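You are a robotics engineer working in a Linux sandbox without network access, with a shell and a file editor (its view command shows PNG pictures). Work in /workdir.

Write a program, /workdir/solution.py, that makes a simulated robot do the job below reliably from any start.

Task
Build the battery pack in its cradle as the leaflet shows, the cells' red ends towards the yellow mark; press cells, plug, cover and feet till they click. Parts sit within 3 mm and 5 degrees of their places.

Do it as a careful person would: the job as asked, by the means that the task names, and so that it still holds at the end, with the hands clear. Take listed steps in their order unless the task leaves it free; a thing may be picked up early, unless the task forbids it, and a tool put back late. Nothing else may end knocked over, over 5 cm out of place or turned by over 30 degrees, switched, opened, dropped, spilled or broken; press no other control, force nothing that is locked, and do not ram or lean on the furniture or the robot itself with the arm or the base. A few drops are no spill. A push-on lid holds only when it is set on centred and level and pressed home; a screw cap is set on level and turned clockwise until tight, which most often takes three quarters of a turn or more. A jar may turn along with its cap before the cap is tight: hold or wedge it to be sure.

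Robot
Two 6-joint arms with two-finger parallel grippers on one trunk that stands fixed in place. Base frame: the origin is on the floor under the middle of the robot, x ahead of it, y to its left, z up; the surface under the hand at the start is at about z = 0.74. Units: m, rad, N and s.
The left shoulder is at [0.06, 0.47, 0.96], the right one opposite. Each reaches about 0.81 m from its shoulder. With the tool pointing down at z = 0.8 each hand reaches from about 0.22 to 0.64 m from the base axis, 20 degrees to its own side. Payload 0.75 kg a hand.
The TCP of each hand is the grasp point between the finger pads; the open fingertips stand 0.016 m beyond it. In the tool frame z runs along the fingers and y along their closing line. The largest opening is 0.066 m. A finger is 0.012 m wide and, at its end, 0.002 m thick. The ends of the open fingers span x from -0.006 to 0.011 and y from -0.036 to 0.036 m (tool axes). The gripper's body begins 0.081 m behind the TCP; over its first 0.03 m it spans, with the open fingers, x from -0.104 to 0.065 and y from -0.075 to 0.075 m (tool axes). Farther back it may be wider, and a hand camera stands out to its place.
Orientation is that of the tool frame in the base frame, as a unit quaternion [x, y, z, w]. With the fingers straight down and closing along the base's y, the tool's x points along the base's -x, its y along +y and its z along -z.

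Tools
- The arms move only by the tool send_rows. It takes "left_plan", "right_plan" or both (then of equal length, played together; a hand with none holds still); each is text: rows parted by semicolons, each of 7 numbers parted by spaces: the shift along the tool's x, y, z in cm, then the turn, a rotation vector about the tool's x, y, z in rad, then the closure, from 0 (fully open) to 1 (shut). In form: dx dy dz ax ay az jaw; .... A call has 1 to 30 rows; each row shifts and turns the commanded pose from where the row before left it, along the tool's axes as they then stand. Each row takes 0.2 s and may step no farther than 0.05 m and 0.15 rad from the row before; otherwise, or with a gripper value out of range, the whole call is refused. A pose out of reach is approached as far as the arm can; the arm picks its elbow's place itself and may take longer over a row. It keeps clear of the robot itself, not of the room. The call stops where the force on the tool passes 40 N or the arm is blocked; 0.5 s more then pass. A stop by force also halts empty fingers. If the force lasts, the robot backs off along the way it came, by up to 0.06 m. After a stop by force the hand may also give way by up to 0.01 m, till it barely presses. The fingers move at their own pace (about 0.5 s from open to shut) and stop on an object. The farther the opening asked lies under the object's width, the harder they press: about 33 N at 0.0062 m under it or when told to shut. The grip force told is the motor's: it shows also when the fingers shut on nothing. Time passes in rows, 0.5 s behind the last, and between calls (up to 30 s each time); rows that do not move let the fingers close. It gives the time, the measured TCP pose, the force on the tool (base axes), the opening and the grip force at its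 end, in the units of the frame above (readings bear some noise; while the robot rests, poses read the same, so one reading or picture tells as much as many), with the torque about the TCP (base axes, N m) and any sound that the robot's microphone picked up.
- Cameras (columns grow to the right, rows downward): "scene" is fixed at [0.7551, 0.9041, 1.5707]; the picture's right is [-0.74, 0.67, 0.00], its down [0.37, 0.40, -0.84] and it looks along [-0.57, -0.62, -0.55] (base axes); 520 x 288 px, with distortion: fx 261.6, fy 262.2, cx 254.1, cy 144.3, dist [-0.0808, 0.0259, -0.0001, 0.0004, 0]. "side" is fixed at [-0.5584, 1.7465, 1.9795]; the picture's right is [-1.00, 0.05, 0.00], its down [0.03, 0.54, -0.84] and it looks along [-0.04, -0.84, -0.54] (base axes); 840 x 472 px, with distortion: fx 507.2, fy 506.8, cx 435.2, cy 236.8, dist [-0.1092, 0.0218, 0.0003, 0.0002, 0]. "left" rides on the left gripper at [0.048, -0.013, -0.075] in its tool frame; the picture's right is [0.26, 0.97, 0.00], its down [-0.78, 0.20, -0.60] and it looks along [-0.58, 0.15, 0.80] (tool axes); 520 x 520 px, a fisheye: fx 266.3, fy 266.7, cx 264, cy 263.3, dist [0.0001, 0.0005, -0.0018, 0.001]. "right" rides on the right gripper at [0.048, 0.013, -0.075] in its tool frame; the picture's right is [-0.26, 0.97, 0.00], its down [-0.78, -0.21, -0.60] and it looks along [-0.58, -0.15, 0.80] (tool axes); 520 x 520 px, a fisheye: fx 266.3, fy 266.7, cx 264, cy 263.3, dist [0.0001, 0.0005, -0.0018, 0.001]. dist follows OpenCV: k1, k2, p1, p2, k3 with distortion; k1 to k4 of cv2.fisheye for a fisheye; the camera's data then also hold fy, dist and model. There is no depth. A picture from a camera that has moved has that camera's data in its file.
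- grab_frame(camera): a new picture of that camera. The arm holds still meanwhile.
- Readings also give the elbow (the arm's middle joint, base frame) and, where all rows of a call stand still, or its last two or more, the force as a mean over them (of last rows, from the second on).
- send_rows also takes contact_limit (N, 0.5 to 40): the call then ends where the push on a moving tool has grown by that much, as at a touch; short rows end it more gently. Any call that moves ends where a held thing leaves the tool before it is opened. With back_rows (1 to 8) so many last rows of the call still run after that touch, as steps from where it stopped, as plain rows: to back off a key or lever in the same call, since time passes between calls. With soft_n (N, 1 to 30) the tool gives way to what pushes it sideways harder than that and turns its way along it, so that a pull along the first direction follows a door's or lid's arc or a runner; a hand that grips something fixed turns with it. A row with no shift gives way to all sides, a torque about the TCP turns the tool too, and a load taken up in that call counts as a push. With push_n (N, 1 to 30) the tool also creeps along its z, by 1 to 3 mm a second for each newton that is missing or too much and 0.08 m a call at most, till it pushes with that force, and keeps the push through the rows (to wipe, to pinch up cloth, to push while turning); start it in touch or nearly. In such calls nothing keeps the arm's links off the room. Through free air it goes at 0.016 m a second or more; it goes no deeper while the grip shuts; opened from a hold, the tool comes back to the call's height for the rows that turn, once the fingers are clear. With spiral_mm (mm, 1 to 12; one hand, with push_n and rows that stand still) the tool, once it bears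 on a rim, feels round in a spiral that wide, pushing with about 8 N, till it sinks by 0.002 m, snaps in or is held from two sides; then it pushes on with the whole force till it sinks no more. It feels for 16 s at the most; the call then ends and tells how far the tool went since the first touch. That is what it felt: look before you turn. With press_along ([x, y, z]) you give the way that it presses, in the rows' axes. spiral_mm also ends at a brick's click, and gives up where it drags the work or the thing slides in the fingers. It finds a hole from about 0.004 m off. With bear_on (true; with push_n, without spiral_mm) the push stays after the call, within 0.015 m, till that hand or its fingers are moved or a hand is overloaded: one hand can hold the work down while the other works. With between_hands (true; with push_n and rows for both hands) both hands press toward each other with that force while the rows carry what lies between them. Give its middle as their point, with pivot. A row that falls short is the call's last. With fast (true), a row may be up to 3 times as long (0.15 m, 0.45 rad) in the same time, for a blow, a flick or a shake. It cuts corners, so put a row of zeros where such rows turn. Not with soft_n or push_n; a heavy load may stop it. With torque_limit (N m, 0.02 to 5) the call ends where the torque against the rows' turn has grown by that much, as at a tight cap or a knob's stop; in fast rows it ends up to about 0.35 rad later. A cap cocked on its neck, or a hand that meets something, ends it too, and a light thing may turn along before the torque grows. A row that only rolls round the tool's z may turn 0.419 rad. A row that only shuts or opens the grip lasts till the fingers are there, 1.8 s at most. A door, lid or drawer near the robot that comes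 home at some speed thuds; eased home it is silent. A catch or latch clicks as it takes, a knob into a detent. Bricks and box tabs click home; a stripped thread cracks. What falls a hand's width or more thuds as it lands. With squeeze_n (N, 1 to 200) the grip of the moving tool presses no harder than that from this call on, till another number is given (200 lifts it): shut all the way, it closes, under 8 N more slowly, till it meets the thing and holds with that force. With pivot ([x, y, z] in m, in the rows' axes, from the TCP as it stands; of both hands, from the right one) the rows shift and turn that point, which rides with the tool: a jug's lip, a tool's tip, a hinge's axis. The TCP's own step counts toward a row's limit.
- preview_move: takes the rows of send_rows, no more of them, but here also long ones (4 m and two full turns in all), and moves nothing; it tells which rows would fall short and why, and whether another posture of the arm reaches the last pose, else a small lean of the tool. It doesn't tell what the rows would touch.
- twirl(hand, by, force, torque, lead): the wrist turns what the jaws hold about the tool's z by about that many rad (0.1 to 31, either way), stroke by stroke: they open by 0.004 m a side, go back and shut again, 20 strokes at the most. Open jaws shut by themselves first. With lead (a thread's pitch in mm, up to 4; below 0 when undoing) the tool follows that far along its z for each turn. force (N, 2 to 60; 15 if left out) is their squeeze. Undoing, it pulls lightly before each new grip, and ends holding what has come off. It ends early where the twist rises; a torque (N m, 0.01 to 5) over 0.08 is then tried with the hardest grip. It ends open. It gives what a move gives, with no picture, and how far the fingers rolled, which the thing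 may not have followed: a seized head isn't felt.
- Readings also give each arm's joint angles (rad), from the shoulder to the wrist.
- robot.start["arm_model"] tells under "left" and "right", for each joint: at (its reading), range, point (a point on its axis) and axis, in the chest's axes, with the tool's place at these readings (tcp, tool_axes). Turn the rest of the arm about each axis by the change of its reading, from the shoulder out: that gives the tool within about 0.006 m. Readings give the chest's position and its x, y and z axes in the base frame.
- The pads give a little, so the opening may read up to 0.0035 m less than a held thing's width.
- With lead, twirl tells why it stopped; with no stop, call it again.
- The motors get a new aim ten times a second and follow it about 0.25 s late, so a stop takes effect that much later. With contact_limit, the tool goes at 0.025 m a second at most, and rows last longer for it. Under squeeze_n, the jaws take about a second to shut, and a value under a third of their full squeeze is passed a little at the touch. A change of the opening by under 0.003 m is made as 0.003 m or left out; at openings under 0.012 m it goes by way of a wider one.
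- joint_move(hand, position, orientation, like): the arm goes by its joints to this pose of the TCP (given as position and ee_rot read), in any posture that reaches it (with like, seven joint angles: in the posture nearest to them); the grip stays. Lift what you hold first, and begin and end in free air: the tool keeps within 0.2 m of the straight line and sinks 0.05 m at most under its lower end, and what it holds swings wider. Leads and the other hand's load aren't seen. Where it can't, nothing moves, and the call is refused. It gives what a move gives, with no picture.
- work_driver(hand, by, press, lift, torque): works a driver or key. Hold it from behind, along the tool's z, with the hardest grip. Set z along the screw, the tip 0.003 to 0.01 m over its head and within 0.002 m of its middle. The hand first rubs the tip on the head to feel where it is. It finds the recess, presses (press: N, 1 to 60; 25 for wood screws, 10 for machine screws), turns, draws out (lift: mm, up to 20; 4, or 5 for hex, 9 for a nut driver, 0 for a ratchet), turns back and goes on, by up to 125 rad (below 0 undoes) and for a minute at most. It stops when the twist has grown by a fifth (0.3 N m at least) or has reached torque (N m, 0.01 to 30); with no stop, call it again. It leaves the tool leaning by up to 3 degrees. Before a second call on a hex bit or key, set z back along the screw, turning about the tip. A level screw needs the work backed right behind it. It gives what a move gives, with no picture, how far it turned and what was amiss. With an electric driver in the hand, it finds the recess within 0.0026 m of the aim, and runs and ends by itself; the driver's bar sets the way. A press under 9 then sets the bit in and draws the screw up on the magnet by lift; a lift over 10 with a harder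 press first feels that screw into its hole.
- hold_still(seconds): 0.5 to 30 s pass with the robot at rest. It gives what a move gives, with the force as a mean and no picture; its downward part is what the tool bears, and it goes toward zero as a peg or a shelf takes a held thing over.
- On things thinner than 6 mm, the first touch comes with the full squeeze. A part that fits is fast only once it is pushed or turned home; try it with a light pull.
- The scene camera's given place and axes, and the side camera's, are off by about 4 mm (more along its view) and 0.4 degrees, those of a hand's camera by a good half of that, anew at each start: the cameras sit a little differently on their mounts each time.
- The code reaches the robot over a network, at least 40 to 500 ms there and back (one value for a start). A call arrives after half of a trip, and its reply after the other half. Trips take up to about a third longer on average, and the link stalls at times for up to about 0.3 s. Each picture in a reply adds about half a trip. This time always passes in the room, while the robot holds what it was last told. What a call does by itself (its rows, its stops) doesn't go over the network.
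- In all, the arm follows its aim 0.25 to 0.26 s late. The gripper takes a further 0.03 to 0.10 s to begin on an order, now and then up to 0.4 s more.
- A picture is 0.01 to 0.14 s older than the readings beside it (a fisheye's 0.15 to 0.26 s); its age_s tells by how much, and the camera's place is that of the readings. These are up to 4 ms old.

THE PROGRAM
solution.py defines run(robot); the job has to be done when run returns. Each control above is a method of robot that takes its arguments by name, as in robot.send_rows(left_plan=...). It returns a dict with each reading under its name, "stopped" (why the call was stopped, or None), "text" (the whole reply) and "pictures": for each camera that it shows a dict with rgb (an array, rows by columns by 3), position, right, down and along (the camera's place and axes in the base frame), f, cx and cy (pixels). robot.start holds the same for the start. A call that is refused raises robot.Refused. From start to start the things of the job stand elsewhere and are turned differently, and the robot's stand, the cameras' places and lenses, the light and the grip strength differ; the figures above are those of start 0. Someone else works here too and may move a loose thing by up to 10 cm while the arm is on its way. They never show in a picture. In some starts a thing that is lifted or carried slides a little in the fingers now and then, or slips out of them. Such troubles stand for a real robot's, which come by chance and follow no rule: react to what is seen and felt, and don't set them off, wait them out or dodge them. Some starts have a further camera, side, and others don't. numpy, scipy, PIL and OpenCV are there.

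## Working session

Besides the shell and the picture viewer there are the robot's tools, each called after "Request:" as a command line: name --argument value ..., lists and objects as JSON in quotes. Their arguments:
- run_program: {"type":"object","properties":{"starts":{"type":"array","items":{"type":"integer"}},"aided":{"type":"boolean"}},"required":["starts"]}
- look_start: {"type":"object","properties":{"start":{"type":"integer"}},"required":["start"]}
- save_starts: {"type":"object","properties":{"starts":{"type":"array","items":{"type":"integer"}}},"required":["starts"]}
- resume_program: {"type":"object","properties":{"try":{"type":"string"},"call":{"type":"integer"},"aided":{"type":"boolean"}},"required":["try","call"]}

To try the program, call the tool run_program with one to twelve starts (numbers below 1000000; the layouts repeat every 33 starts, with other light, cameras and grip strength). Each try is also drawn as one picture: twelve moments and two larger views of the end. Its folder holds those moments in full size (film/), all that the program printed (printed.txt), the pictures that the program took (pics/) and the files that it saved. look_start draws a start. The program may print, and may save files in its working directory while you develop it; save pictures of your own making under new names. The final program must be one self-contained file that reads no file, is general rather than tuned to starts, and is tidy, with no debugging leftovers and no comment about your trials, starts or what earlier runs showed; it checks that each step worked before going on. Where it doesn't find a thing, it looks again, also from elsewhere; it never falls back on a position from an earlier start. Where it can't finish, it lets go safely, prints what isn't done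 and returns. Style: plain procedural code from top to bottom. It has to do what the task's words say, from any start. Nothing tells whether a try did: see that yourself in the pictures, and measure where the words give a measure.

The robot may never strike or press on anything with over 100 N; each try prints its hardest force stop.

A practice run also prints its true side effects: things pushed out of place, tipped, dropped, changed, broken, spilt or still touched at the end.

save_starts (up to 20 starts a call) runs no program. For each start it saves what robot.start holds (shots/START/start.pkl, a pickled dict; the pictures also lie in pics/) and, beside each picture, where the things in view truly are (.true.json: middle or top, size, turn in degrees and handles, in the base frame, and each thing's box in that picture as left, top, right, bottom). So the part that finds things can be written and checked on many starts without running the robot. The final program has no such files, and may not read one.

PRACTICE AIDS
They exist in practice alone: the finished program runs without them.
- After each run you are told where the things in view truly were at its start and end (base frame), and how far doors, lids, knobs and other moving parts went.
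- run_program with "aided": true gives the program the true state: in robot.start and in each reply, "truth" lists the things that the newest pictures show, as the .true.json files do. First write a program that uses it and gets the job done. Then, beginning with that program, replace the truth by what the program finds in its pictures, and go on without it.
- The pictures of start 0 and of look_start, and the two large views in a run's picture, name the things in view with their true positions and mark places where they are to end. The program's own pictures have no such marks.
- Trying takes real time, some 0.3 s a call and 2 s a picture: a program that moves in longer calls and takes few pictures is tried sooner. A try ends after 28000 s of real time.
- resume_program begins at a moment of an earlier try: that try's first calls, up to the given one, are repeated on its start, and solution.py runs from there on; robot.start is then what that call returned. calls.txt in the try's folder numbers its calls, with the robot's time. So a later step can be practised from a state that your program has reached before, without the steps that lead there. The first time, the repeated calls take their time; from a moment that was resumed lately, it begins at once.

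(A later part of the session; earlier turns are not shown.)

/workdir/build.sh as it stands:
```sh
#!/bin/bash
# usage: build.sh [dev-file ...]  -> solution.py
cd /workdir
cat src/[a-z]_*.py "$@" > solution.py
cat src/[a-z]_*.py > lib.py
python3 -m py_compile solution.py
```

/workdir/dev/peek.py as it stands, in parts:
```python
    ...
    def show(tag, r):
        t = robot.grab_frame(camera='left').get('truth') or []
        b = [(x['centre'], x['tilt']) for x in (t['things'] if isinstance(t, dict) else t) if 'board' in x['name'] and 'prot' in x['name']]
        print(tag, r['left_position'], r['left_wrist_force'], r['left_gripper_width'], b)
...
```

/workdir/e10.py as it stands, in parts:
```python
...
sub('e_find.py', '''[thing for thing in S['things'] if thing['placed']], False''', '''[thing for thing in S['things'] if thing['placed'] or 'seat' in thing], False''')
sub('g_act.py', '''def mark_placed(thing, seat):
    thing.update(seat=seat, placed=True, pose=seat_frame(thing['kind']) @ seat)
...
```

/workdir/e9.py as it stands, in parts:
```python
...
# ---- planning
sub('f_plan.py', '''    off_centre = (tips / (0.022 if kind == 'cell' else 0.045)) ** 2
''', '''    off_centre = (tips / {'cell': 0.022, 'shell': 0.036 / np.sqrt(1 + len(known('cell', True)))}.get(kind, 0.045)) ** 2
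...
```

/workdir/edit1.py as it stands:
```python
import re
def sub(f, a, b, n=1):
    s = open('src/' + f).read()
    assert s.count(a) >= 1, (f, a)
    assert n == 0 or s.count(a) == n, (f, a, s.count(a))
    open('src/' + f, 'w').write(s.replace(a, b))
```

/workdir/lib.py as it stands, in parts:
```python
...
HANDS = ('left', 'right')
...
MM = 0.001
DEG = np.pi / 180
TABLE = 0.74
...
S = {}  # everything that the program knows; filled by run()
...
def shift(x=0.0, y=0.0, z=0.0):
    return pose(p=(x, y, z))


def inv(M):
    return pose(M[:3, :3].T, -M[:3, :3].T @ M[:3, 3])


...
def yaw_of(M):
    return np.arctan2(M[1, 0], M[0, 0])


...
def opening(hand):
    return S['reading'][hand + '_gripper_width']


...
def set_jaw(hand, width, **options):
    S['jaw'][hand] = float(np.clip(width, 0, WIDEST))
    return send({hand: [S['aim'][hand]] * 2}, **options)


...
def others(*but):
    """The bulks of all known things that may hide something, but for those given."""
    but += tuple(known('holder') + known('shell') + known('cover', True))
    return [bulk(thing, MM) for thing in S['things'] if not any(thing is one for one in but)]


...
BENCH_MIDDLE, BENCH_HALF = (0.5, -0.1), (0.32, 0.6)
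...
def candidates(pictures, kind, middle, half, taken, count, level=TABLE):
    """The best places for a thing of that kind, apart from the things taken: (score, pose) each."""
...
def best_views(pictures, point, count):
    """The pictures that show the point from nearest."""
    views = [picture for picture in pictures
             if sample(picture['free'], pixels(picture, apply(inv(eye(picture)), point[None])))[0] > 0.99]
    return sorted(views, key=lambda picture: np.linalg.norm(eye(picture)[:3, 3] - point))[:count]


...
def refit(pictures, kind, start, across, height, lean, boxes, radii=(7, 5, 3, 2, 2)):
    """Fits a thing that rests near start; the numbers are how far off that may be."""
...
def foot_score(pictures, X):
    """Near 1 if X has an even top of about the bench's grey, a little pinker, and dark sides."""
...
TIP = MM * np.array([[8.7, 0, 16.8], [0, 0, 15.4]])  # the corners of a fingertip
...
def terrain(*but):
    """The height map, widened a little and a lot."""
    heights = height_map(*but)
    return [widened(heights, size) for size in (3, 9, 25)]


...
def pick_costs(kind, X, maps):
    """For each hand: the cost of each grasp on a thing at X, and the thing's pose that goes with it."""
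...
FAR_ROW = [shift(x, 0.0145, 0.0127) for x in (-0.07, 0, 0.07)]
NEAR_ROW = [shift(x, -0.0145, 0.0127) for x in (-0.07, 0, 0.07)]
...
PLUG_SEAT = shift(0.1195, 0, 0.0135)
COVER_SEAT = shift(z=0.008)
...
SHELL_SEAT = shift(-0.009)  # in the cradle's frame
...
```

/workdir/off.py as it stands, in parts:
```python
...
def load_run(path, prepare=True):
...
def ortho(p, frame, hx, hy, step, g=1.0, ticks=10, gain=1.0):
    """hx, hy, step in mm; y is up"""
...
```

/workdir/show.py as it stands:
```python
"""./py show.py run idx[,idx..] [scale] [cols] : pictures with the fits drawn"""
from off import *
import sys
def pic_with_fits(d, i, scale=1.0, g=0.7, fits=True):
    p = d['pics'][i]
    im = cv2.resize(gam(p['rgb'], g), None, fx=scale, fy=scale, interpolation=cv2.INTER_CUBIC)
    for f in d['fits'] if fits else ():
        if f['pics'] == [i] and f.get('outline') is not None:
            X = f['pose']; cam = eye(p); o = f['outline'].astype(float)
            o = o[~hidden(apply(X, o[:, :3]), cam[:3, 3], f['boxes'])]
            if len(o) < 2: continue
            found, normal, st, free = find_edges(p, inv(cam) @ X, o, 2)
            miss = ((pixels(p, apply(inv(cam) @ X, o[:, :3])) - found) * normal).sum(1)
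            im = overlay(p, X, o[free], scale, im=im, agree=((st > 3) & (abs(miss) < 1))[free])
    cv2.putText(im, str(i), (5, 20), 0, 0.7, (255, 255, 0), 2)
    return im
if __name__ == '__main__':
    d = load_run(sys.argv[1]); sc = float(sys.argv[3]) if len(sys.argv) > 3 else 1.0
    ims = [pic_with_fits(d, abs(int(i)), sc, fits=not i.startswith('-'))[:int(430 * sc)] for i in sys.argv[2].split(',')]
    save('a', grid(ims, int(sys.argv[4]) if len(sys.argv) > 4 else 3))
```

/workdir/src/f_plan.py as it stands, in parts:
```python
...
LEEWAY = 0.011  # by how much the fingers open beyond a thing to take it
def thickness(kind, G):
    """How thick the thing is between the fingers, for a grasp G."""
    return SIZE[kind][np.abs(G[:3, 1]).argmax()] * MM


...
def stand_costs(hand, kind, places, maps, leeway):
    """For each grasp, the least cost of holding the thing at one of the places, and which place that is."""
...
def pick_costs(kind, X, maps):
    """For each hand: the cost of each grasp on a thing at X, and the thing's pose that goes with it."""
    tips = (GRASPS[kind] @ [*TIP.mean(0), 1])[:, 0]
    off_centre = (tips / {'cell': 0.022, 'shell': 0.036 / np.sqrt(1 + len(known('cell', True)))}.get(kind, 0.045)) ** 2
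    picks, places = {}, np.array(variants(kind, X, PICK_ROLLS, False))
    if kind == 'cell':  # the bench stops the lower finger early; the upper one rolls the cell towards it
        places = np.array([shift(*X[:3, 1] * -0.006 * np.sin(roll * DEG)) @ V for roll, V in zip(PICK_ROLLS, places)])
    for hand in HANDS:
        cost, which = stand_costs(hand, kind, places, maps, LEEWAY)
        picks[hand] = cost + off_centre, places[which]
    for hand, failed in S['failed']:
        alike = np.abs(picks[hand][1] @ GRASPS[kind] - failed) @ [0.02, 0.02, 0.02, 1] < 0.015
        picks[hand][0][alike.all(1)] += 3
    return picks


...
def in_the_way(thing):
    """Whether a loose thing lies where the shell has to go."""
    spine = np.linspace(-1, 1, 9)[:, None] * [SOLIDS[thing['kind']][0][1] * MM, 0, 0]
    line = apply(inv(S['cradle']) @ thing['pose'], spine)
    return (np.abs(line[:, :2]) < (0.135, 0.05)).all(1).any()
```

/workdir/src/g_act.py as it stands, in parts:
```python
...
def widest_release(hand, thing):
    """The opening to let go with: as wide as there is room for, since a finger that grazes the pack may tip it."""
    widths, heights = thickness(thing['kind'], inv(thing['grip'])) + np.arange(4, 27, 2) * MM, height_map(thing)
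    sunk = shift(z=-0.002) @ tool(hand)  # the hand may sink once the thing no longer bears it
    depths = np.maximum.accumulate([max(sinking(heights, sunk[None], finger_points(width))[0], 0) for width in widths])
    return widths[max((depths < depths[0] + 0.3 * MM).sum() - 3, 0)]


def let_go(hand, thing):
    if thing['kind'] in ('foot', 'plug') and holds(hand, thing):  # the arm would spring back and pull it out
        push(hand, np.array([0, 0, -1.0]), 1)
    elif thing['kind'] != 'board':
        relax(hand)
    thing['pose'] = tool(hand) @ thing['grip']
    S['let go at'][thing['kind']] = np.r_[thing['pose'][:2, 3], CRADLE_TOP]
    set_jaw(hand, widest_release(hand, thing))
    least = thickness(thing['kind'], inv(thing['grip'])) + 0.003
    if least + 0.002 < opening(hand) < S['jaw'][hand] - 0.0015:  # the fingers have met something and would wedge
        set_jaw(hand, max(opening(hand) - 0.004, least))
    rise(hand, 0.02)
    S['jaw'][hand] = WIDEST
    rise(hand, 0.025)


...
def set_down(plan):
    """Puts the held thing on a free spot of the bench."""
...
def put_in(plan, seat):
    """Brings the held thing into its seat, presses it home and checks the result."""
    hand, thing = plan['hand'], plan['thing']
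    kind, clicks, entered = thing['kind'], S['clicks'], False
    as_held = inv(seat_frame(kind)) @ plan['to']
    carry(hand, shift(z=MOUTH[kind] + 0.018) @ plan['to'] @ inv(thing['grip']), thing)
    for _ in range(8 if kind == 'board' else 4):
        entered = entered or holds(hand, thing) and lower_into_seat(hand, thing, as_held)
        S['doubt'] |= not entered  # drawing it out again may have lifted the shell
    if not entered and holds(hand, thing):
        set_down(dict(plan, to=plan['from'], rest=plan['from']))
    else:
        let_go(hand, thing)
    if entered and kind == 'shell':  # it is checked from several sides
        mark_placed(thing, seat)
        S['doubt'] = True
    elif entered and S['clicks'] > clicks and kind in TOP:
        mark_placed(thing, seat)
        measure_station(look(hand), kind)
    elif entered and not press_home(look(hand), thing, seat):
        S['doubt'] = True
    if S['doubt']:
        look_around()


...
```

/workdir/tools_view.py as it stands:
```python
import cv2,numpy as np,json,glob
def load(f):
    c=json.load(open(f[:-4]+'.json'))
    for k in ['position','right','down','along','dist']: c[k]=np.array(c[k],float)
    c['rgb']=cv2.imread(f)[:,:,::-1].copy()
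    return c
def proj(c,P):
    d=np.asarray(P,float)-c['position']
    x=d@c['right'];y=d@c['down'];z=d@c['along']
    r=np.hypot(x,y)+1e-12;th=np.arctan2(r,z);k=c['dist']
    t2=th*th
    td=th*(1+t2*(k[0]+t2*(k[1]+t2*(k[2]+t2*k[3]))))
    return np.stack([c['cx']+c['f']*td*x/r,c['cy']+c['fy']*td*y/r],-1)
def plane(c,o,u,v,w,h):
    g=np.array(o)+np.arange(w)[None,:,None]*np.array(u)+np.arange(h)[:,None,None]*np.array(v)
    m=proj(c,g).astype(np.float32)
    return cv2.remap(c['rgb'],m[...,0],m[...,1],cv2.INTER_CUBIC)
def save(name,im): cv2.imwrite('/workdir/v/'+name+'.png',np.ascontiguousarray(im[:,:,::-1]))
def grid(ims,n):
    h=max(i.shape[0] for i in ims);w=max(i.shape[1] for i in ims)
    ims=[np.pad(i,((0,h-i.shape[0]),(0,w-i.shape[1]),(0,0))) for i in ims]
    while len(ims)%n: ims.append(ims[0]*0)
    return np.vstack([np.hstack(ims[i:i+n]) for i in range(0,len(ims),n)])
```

View /workdir/v/a.png

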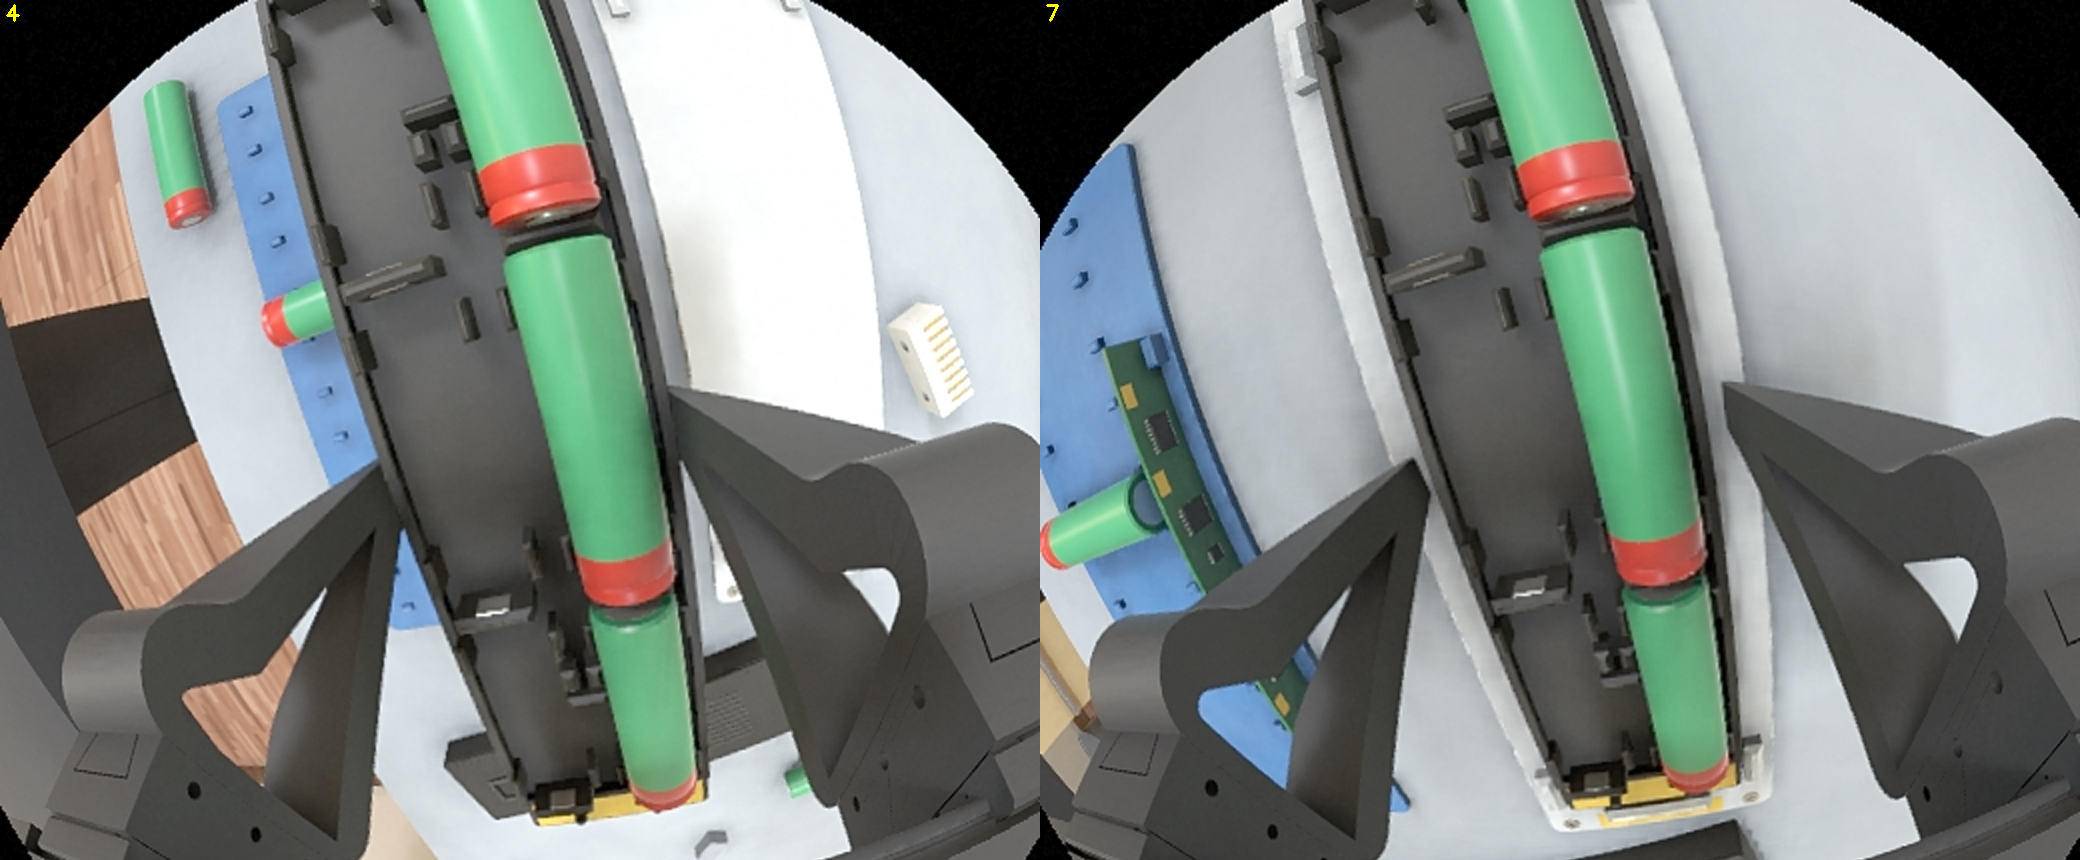

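```bash
cd /workdir
cat > tdepth.py <<'EOF'
import glob, re
import numpy as np
rows = []
for f in sorted(glob.glob('runs/03[45]_start*/notes.txt')):
    L = open(f).read().split('\n')
    for i, l in enumerate(L):
        if 'PLAN cell' in l and 'seat' in l:
            lean = re.search(r'lean (\d+) (\d+)', l).groups()
            j = i + 1; tips = None; jaws = []; z = None; dz = []
            while j < len(L) and 'PLAN' not in L[j]:
                if 'TAKE True' in L[j]: tips = np.array(re.search(r'True \[(.*)\]', L[j]).group(1).split(), float)
                m = re.search(r'jaw (\S+) (\S+)', L[j])
                if m and tips is not None: jaws.append((float(m.group(1)), float(m.group(2))))
                m = re.search(r'push \S+ \[(.*)\]', L[j])
                if m: z = float(m.group(1).split()[2])
                j += 1
            if tips is not None and jaws:
                rows.append((min(tips[2], tips[5]), z, int(lean[1]), jaws[0][0], jaws[0][0] - jaws[0][1], f[14:17], float(re.search(r'from \[(.*?)\]', l).group(1).split()[2])))
d = np.array([r[0] for r in rows])
print(len(rows), 'depth pct', np.percentile(d, [0, 5, 25, 50, 75, 95, 100]))
for r in sorted(rows)[:22]: print(r)
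print('stalls', [r for r in rows if r[4] > 0.8])
print('widths', np.unique([r[3] for r in rows], return_counts=True))
EOF
./py tdepth.py | sed 's/np.float64//g'
```

```text
74 depth pct [-5.9   -5.3   -4.275 -3.75  -2.9   -2.065  1.   ]Traceback (most recent call last):
  File "/workdir/tdepth.py", line 21, in <module>
    for r in sorted(rows)[:22]: print(r)
             ~~~~~~^^^^^^
TypeError: '<' not supported between instances of 'NoneType' and 'float'
```

```bash
cd /workdir && sed -i 's/sorted(rows)\[:22\]/sorted(rows, key=lambda r: r[0])[:14]/' tdepth.py && ./py tdepth.py | sed 's/np.float64//g'; sed -n 98,105p runs/035_start153/notes.txt
```

```text
74 depth pct [-5.9   -5.3   -4.275 -3.75  -2.9   -2.065  1.   ]
((-5.9), 0.9, 0, 40.0, 4.0, '153', 745.8)
((-5.7), -0.1, 13, 22.0, 0.0, '165', 748.8)
((-5.5), 1.9, 9, 40.0, 0.0, '153', 746.4)
((-5.3), 11.7, 7, 22.0, 0.1999999999999993, '147', 749.9)
((-5.3), 0.7, 19, 30.0, 2.3000000000000007, '159', 749.5)
((-5.1), -0.9, 7, 40.0, 0.0, '151', 747.5)
((-5.0), 0.4, 11, 22.0, -0.10000000000000142, '149', 748.8)
((-4.9), 1.9, 15, 40.0, 0.0, '155', 748.5)
((-4.8), -0.1, 0, 40.0, 0.0, '155', 749.4)
((-4.7), 1.4, 0, 40.0, 0.10000000000000142, '147', 749.7)
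((-4.7), 1.4, 0, 22.0, 0.1999999999999993, '159', 749.3)
((-4.7), 3.0, 7, 40.0, 0.0, '165', 748.3)
((-4.6), 1.4, 18, 34.0, 0.0, '152', 752.6)
((-4.6), 1.5, 9, 40.0, 0.10000000000000142, '159', 749.9)
stalls [((-5.9), 0.9, 0, 40.0, 4.0, '153', 745.8), ((-5.3), 0.7, 19, 30.0, 2.3000000000000007, '159', 749.5), ((-3.8), -0.1, 0, 40.0, 1.7999999999999972, '165', 747.6)]
widths (array([22., 24., 26., 28., 30., 32., 34., 36., 38., 40.]), array([23,  7,  5,  3,  4,  2,  1,  1,  1, 27]))
[409|51] PLAN cell right seat0 cost 0.1 lean 1 0 from [ 620.1 -392.   745.8] to [ 509.  -114.5  757.9]
[420|52]  track True [ 0.2 -0.5  0.8  0.  -0.  -0. ] 85 1.00
[422|52]  settle [-2.1  0.7 -3.7] [-0.1  0.4  0.1]
[422|53]  track True [-0.1  0.2  0.6 -0.   0.5 -0. ] 78 0.92
[427|53]  settle [ 0.1 -0.4 -1.6] [-0.   0.2 -0.1]
[429|53]  settle [-1.4 -0.6 -0.9] [-0.2 -0.  -0.1]
[432|54]  grip True [-0.6 -0.2  0.3 -0.   0.5 -0.7] [(47, 0.9), (48, 0.89)] w 16.8
[432|54] TAKE True [-0.9  0.2 -5.9  7.8  0.3 -4.4]
```

```bash
cd /workdir && cat > e.py <<'EOF'
from edit1 import sub
sub('g_act.py', "    return widths[max((depths < depths[0] + 0.3 * MM).sum() - 3, 0)]",
    "    return widths[max((depths < min(depths[0], 2.5 * MM) + 0.3 * MM).sum() - 3, 0)]")
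sub('g_act.py', """    least = thickness(thing['kind'], inv(thing['grip'])) + 0.003
    if least + 0.002 < opening(hand) < S['jaw'][hand] - 0.0015:  # the fingers have met something and would wedge
        set_jaw(hand, max(opening(hand) - 0.004, least))
""", """    least = thickness(thing['kind'], inv(thing['grip'])) + 0.004
    if least + 0.002 < opening(hand) < S['jaw'][hand] - 0.001:  # the fingers have met something and would wedge
        set_jaw(hand, least)
""")
sub('g_act.py', """        set_down(dict(plan, to=plan['from'], rest=plan['from']))
""", """        back = plan['to' if kind == 'shell' and in_the_way(dict(thing, pose=plan['from'])) else 'from']
        set_down(dict(plan, to=back, rest=back))
""")
sub('f_plan.py', """    for hand in HANDS:
        cost, which = stand_costs(hand, kind, places, maps, LEEWAY)
""", """    if kind == 'shell' and X[2, 3] > TABLE + 0.003:  # no bench keeps the fingertips from reaching under it
        places = shift(z=0.002) @ places
    for hand in HANDS:
        cost, which = stand_costs(hand, kind, places, maps, LEEWAY)
""")
EOF
./py e.py && grep -n "SURVEY\|CLOSELY\|PLAN foot\|TAKE False\|PUT foot\|TIPS" runs/035_start154/notes.txt | cut -c1-170; echo;  grep -n "SURVEY\|CLOSELY\|PLAN foot\|TAKE False\|PUT foot\|TIPS" runs/035_start149/notes.txt | cut -c1-170
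```

```text
1:[80|11] SURVEY 1116112
43:[249|34] SURVEY 1116111
270:[817|108] CLOSELY foot 1
271:[817|108] PLAN foot right seat1 cost 0.1 lean 5 6 from [ 631.8 -315.6  738.5] to [497.9 -72.6 769.5]
292:[868|114] PUT foot True
293:[919|120] CLOSELY foot 1
294:[943|128] SURVEY 1116111
295:[999|134] CLOSELY foot 1
296:[1023|142] SURVEY 1116111
297:[1079|148] CLOSELY foot 1
298:[1103|156] SURVEY 1116111
299:[1160|162] CLOSELY foot 1
300:[1184|170] SURVEY 1116111
301:[1240|176] CLOSELY foot 1
302:[1264|184] SURVEY 1116112
303:[1271|184] PLAN foot right spot cost 2.0 lean 0 0 from [ 399.3 -320.2  738.1] to [420. -15. 740.]
314:[1301|189] PLAN foot left seat0 cost 0.1 lean 6 6 from [415.9 -13.8 740. ] to [499.5  84.3 769.5]
335:[1345|195] PUT foot True
336:[1368|203] SURVEY 1116112

1:[82|11] SURVEY 1116112
31:[211|29] SURVEY 1116112
260:[784|97] PLAN foot left seat1 cost 16.6 lean 30 29 from [552.1  25.4 738.3] to [498.6 -19.9 769.8]
267:[849|107] SURVEY 1116112
268:[858|107] TAKE False 
269:[858|107] PLAN foot left seat1 cost 19.5 lean 29 29 from [552.3  25.5 738.6] to [499.1 -19.6 769.8]
276:[917|117] SURVEY 1116112
277:[926|117] TAKE False 
278:[926|117] PLAN foot left seat1 cost 20.4 lean 29 29 from [552.   25.6 738.6] to [499.1 -19.6 769.8]
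285:[974|127] SURVEY 1116111
286:[983|127] TAKE False 
287:[999|129] CLOSELY foot 0
288:[999|129] PLAN foot left seat0 cost 22.0 lean 24 24 from [552.   25.9 738.4] to [499.7 136.4 769.8]
295:[1065|139] SURVEY 1116112
296:[1073|139] TAKE False 
297:[1073|139] PLAN foot left seat1 cost 23.2 lean 29 29 from [552.5  25.5 738.3] to [499.1 -19.6 769.8]
330:[1169|145] TIPS False
332:[1169|145] PUT foot False
333:[1169|145] PLAN foot right seat1 cost 0.5 lean 17 18 from [499.4 -20.  771.2] to [498.6 -19.4 769.8]
360:[1238|151] TIPS True
362:[1238|151] PUT foot True
363:[1238|151] PLAN foot right spot cost 3.0 lean 24 24 from [ 340.5 -308.3  737.6] to [420.  45. 740.]
374:[1276|156] PLAN foot left seat0 cost 0.0 lean 0 0 from [420.5  47.7 740. ] to [499.2 137.4 769.8]
396:[1340|162] PUT foot True
397:[1360|170] SURVEY 1116112
```

```bash
cd /workdir && sed -n 260,362p runs/035_start149/notes.txt | cut -c1-150 | grep -v "settle\|station\|push 3" | head -70; cat > tz.py <<'EOF'
from off import *
import show
d = load_run('runs/035_start149')
ims = [show.pic_with_fits(d, i, 1.2)[:480] for i in (98, 99, 108, 140, 141, 145)]
save('a', grid(ims, 3))
EOF
./py tz.py
```

```text
[784|97] PLAN foot left seat1 cost 16.6 lean 30 29 from [552.1  25.4 738.3] to [498.6 -19.9 769.8]
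[800|98]  track True [ 0.3 -0.1  1.6 -0.  -0.   0.9] 57 0.95
[802|99]  track True [ 0.4  0.2 -0.  -0.  -0.   0.2] 54 0.90
[819|99]  jaw 18.0 17.7
[849|107] SURVEY 1116112
[858|107] TAKE False 
[858|107] PLAN foot left seat1 cost 19.5 lean 29 29 from [552.3  25.5 738.6] to [499.1 -19.6 769.8]
[868|108]  track True [ 0.9  0.3  1.4 -0.  -0.   1. ] 58 0.97
[871|109]  track True [-0.   0.2 -0.  -0.  -0.   1. ] 53 0.88
[887|109]  jaw 18.0 17.7
[917|117] SURVEY 1116112
[926|117] TAKE False 
[926|117] PLAN foot left seat1 cost 20.4 lean 29 29 from [552.   25.6 738.6] to [499.1 -19.6 769.8]
[932|118]  track True [0.7 0.1 1.5 0.  0.3 0.7] 40 0.67
[935|119]  track True [ 0.2 -0.  -0.  -0.   0.   0.4] 29 0.48
[949|119]  jaw 18.0 18.0
[974|127] SURVEY 1116111
[983|127] TAKE False 
[999|129] CLOSELY foot 0
[999|129] PLAN foot left seat0 cost 22.0 lean 24 24 from [552.   25.9 738.4] to [499.7 136.4 769.8]
[1013|130]  track True [-0.   0.2  1.6 -0.  -0.   0.4] 59 0.98
[1015|131]  track True [-0.1 -0.4 -0.  -0.   0.  -0.3] 52 0.87
[1035|131]  jaw 20.0 20.1
[1065|139] SURVEY 1116112
[1073|139] TAKE False 
[1073|139] PLAN foot left seat1 cost 23.2 lean 29 29 from [552.5  25.5 738.3] to [499.1 -19.6 769.8]
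[1079|140]  track True [1.1 0.  1.7 0.  0.1 0.9] 39 0.65
[1082|141]  track True [ 0.6  0.1 -0.  -0.   0.   0.8] 30 0.50
[1096|142]  grip True [-3.  -0.8  0.  -0.1  0.1 -0.1] [(20, 0.39), (0, 0.0), (46, 1.0), (0, 0.0)] w 12.2
[1096|142] TAKE True [ 3.4  0.7 11.2 -3.4  0.7 16.9]
[1100|143]  grip True [ 0.2 -0.1 -0.  -0.1  0.  -0.1] [(16, 0.36), (28, 0.61), (16, 0.33), (28, 0.61)] w 12.2
[1102|144]  grip True [ 0.1  0.1 -0.  -0.1  0.  -0.1] [(6, 0.13), (39, 0.85), (6, 0.13), (39, 0.85)] w 12.2
[1112|144]   push 8 [-1.5 -0.1  2.3] 13.5
[1114|144]   push 14 [-0.7  0.4  1.1] 19.7
[1116|144]   push 20 [-1.   0.3  0.9] 24.0
[1116|144] LOWER True clicks 0
[1117|144]   push 1.0 [-0.6  0.3  0.9] 5.3
[1119|144]  jaw 36.0 35.7
[1122|145]  offset [ 0.6  0.8  1.3 -0.6  1.3  1.9] 31 0.52
[1141|145]   push 4 [-4. -0. 17.] 2.4
[1142|145]   push 10 [-3.6  0.3 16.2] 12.4
[1144|145]   push 16 [-3.5  0.4 16.1] 17.8
[1146|145]   push 21 [-3.8  0.6 15.8] 26.5
[1160|145]   push 4 [-3.9  1.2 16. ] 12.3
[1162|145]   push 10 [-4.4  1.5 15.9] 17.0
[1164|145]   push 16 [-4.7  1.5 15.8] 24.6
[1166|145]   push 21 [-4.8  1.6 15.6] 30.1
[1169|145] TIPS False
[1169|145] HOME True False
[1169|145] PUT foot False
[1169|145] PLAN foot right seat1 cost 0.5 lean 17 18 from [499.4 -20.  771.2] to [498.6 -19.4 769.8]
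[1179|146]  track True [-3.8 -0.7  0.1  0.  -0.  -0.8] 30 0.50
[1181|147]  track True [-0.4  0.5  0.  -0.  -0.  -0.6] 30 0.50
[1196|148]  grip True [ 0.  -0.1 -0.  -0.3 -0.  -0.2] [(11, 0.24), (41, 0.91), (18, 0.55), (41, 0.91)] w 22.8
[1196|148] TAKE True [-0.   3.8  8.1 -0.  -4.9  6.7]
[1198|149]  grip True [ 0.1 -0.  -0.  -0.3 -0.  -0.2] [(0, 0.0), (41, 0.91), (14, 0.42), (41, 0.91)] w 22.8
[1200|150]  grip True [ 0.1 -0.1 -0.  -0.2 -0.   0. ] [(0, 0.0), (39, 0.87), (18, 0.38), (39, 0.87)] w 22.8
[1207|150]   push 8 [ 2.1  0.4 -0.9] 14.9
[1209|150]   push 14 [ 2.2  0.5 -1. ] 19.0
[1211|150]   push 20 [ 2.3  0.6 -1. ] 23.8
[1211|150] LOWER True clicks 0
[1212|150]   push 1.0 [ 2.2  0.6 -0.7] 9.1
[1214|150]  jaw 46.0 45.9
[1217|151]  offset [ 1.2 -0.2 -0.1  0.4 -0.6 -1.1] 30 0.50
[1233|151]   push 4 [-5.6  1.3 15.5] 11.7
[1234|151]   SAID heard: snap
[1234|151]   push 10 [-5.   0.9 14.5] 18.3
[1238|151] TIPS True
[1238|151] HOME True True
[1238|151] PUT foot True
```

View /workdir/v/a.png

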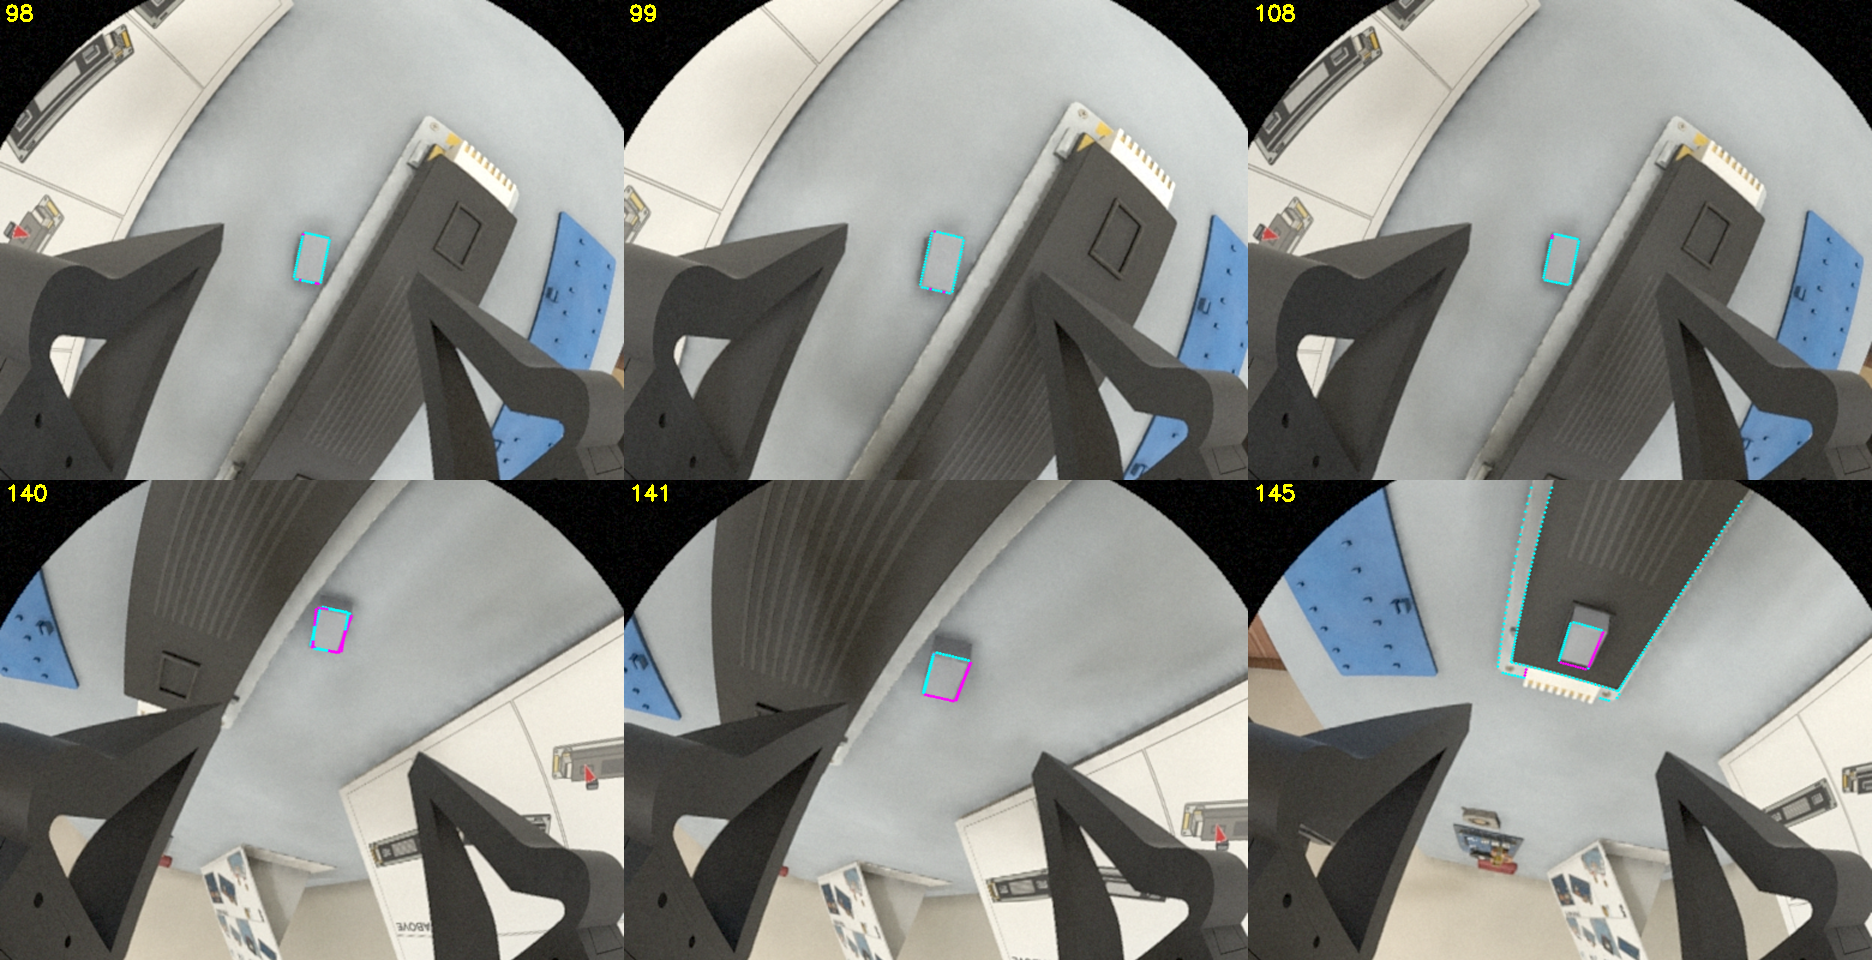

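```bash
cd /workdir && ./build.sh dev/trace.py && cat > tcramp.py <<'EOF'
from off import *
import re
seen = set()
for run in sorted(glob.glob('runs/03[045]_start*'), reverse=True):
    lay = int(run.split('start')[1]) % 33
    if lay in seen: continue
    seen.add(lay)
    d = pickle.load(open(run + '/log.pkl', 'rb'))
    S.clear(); S.update(d['S']); S['failed'] = []
    first = next(p for p in d['pics'] if len(p['things']) > 5)
    things = first['things']
    out = []
    for t in things:
        if t['kind'] not in ('cell', 'foot', 'plug', 'cover'): continue
        later = {'cell': ('plug', 'cover', 'foot'), 'plug': ('cover', 'foot'), 'cover': ('foot',), 'foot': ('foot',)}[t['kind']]
        base = [x for x in things if x['kind'] in ('cradle', 'holder') + later or x is t]
        sh = S['cradle'] @ SHELL_SEAT
        pack = [dict(kind='shell', pose=sh, placed=True)] + [dict(kind='cell', pose=sh @ s, placed=True) for s in FAR_ROW + (NEAR_ROW if t['kind'] != 'cell' else [])]
        if t['kind'] in ('cover', 'foot'): pack += [dict(kind='plug', pose=sh @ PLUG_SEAT, placed=True)]
        if t['kind'] == 'foot': pack += [dict(kind='cover', pose=sh @ COVER_SEAT, placed=True)]
        if in_the_way(t) and t['kind'] == 'cell': continue
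        cs = []
        for world in (things, base + pack):
            S['things'] = world
            picks = pick_costs(t['kind'], t['pose'], terrain(t))
            cs.append(min(picks[h][0].min() for h in HANDS))
        rel = inv(S['cradle']) @ t['pose']
        if cs[1] > 3.5 or in_the_way(t): out.append(f"{t['kind']}({rel[0,3]*1000:.0f},{rel[1,3]*1000:.0f},{yaw_of(rel)/DEG:.0f}) {cs[0]:.1f}->{cs[1]:.1f}" + '*' * bool(in_the_way(t)))
    if out: print(lay, run[5:], '; '.join(out))
print(sorted(set(range(33)) - seen))
EOF
./py tcramp.py
```

```text
0 035_start165 foot(-17,-56,-126) 0.0->0.0*
27 035_start159 cell(33,85,-36) 4.2->5.1
23 035_start155 cell(-36,70,-18) 1.7->5.5; foot(104,-50,-167) 0.0->0.0*
22 035_start154 cell(6,112,25) 6.0->6.9
19 035_start151 foot(97,-57,144) 0.0->0.0*
17 035_start149 foot(24,53,-169) 1.8->15.9
13 034_start145 cell(-85,88,-26) 6.6->6.6
32 034_start131 cell(6,89,157) 1.7->3.6
28 034_start127 cell(126,125,-17) 3.8->3.8
26 034_start125 foot(-11,-54,-124) 0.0->0.0*
25 034_start124 foot(-100,54,-169) 2.2->8.6
24 034_start123 cell(204,85,2) 4.4->4.4
3 030_start102 foot(280,131,179) 10.9->10.9
[]
```

```bash
cd /workdir && cat > tz.py <<'EOF'
from off import *
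d = load_run('runs/035_start154')
true = np.array([0.399, -0.320])
ims = []
for last in (34, 128, 142, 184):
    pics = d['pics'][last - 7:last + 1]
    S['things'] = [t for t in d['pics'][last + 1]['things'] if t['kind'] != 'foot' or t['placed']]
    taken = S['things']
    cands = candidates(pics, 'foot', BENCH_MIDDLE, BENCH_HALF, taken, 32)
    for rank, (score, X) in enumerate(cands):
        if np.linalg.norm(X[:2, 3] - true) < 0.02:
            views = best_views(pics, X[:3, 3], 3)
            r = refit(views, 'foot', X, 0.005, 0.0012, 0.01, others(), (4, 3, 2, 2))
            print(last, 'rank', rank, 'score %.2f' % score, X[:2, 3] * 1000, yaw_of(X) / DEG, 'share %.2f' % r['share'], r['pose'][:3, 3] * 1000, yaw_of(r['pose']) / DEG, 'foot %.2f' % foot_score(best_views(pics, X[:3, 3], 4), r['pose']))
    if last in (34, 184):
        for p in best_views(pics, np.r_[true, 0.75], 4):
            ims.append(ortho(p, shift(*true, 0.752), 50, 50, 0.25, 0.8, 0))
save('a', grid(ims, 4))
EOF
./py tz.py
```

```text
34 rank 1 score 1.84 [ 398. -318.] 127.5 share 0.66 [ 398.95 -320.07  738.23] 128.3523821527915 foot -0.31
128 rank 1 score 1.83 [ 400. -320.] 127.5 share 0.81 [ 399.07 -319.94  737.42] 128.23897414724328 foot 0.13
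142 rank 1 score 1.87 [ 398. -318.] 127.5 share 0.92 [ 399.01 -319.97  737.66] 127.96380196598466 foot 0.39
184 rank 1 score 1.83 [ 400. -320.] 127.5 share 0.71 [ 399.34 -320.17  738.1 ] 127.49560379639942 foot 0.98
```

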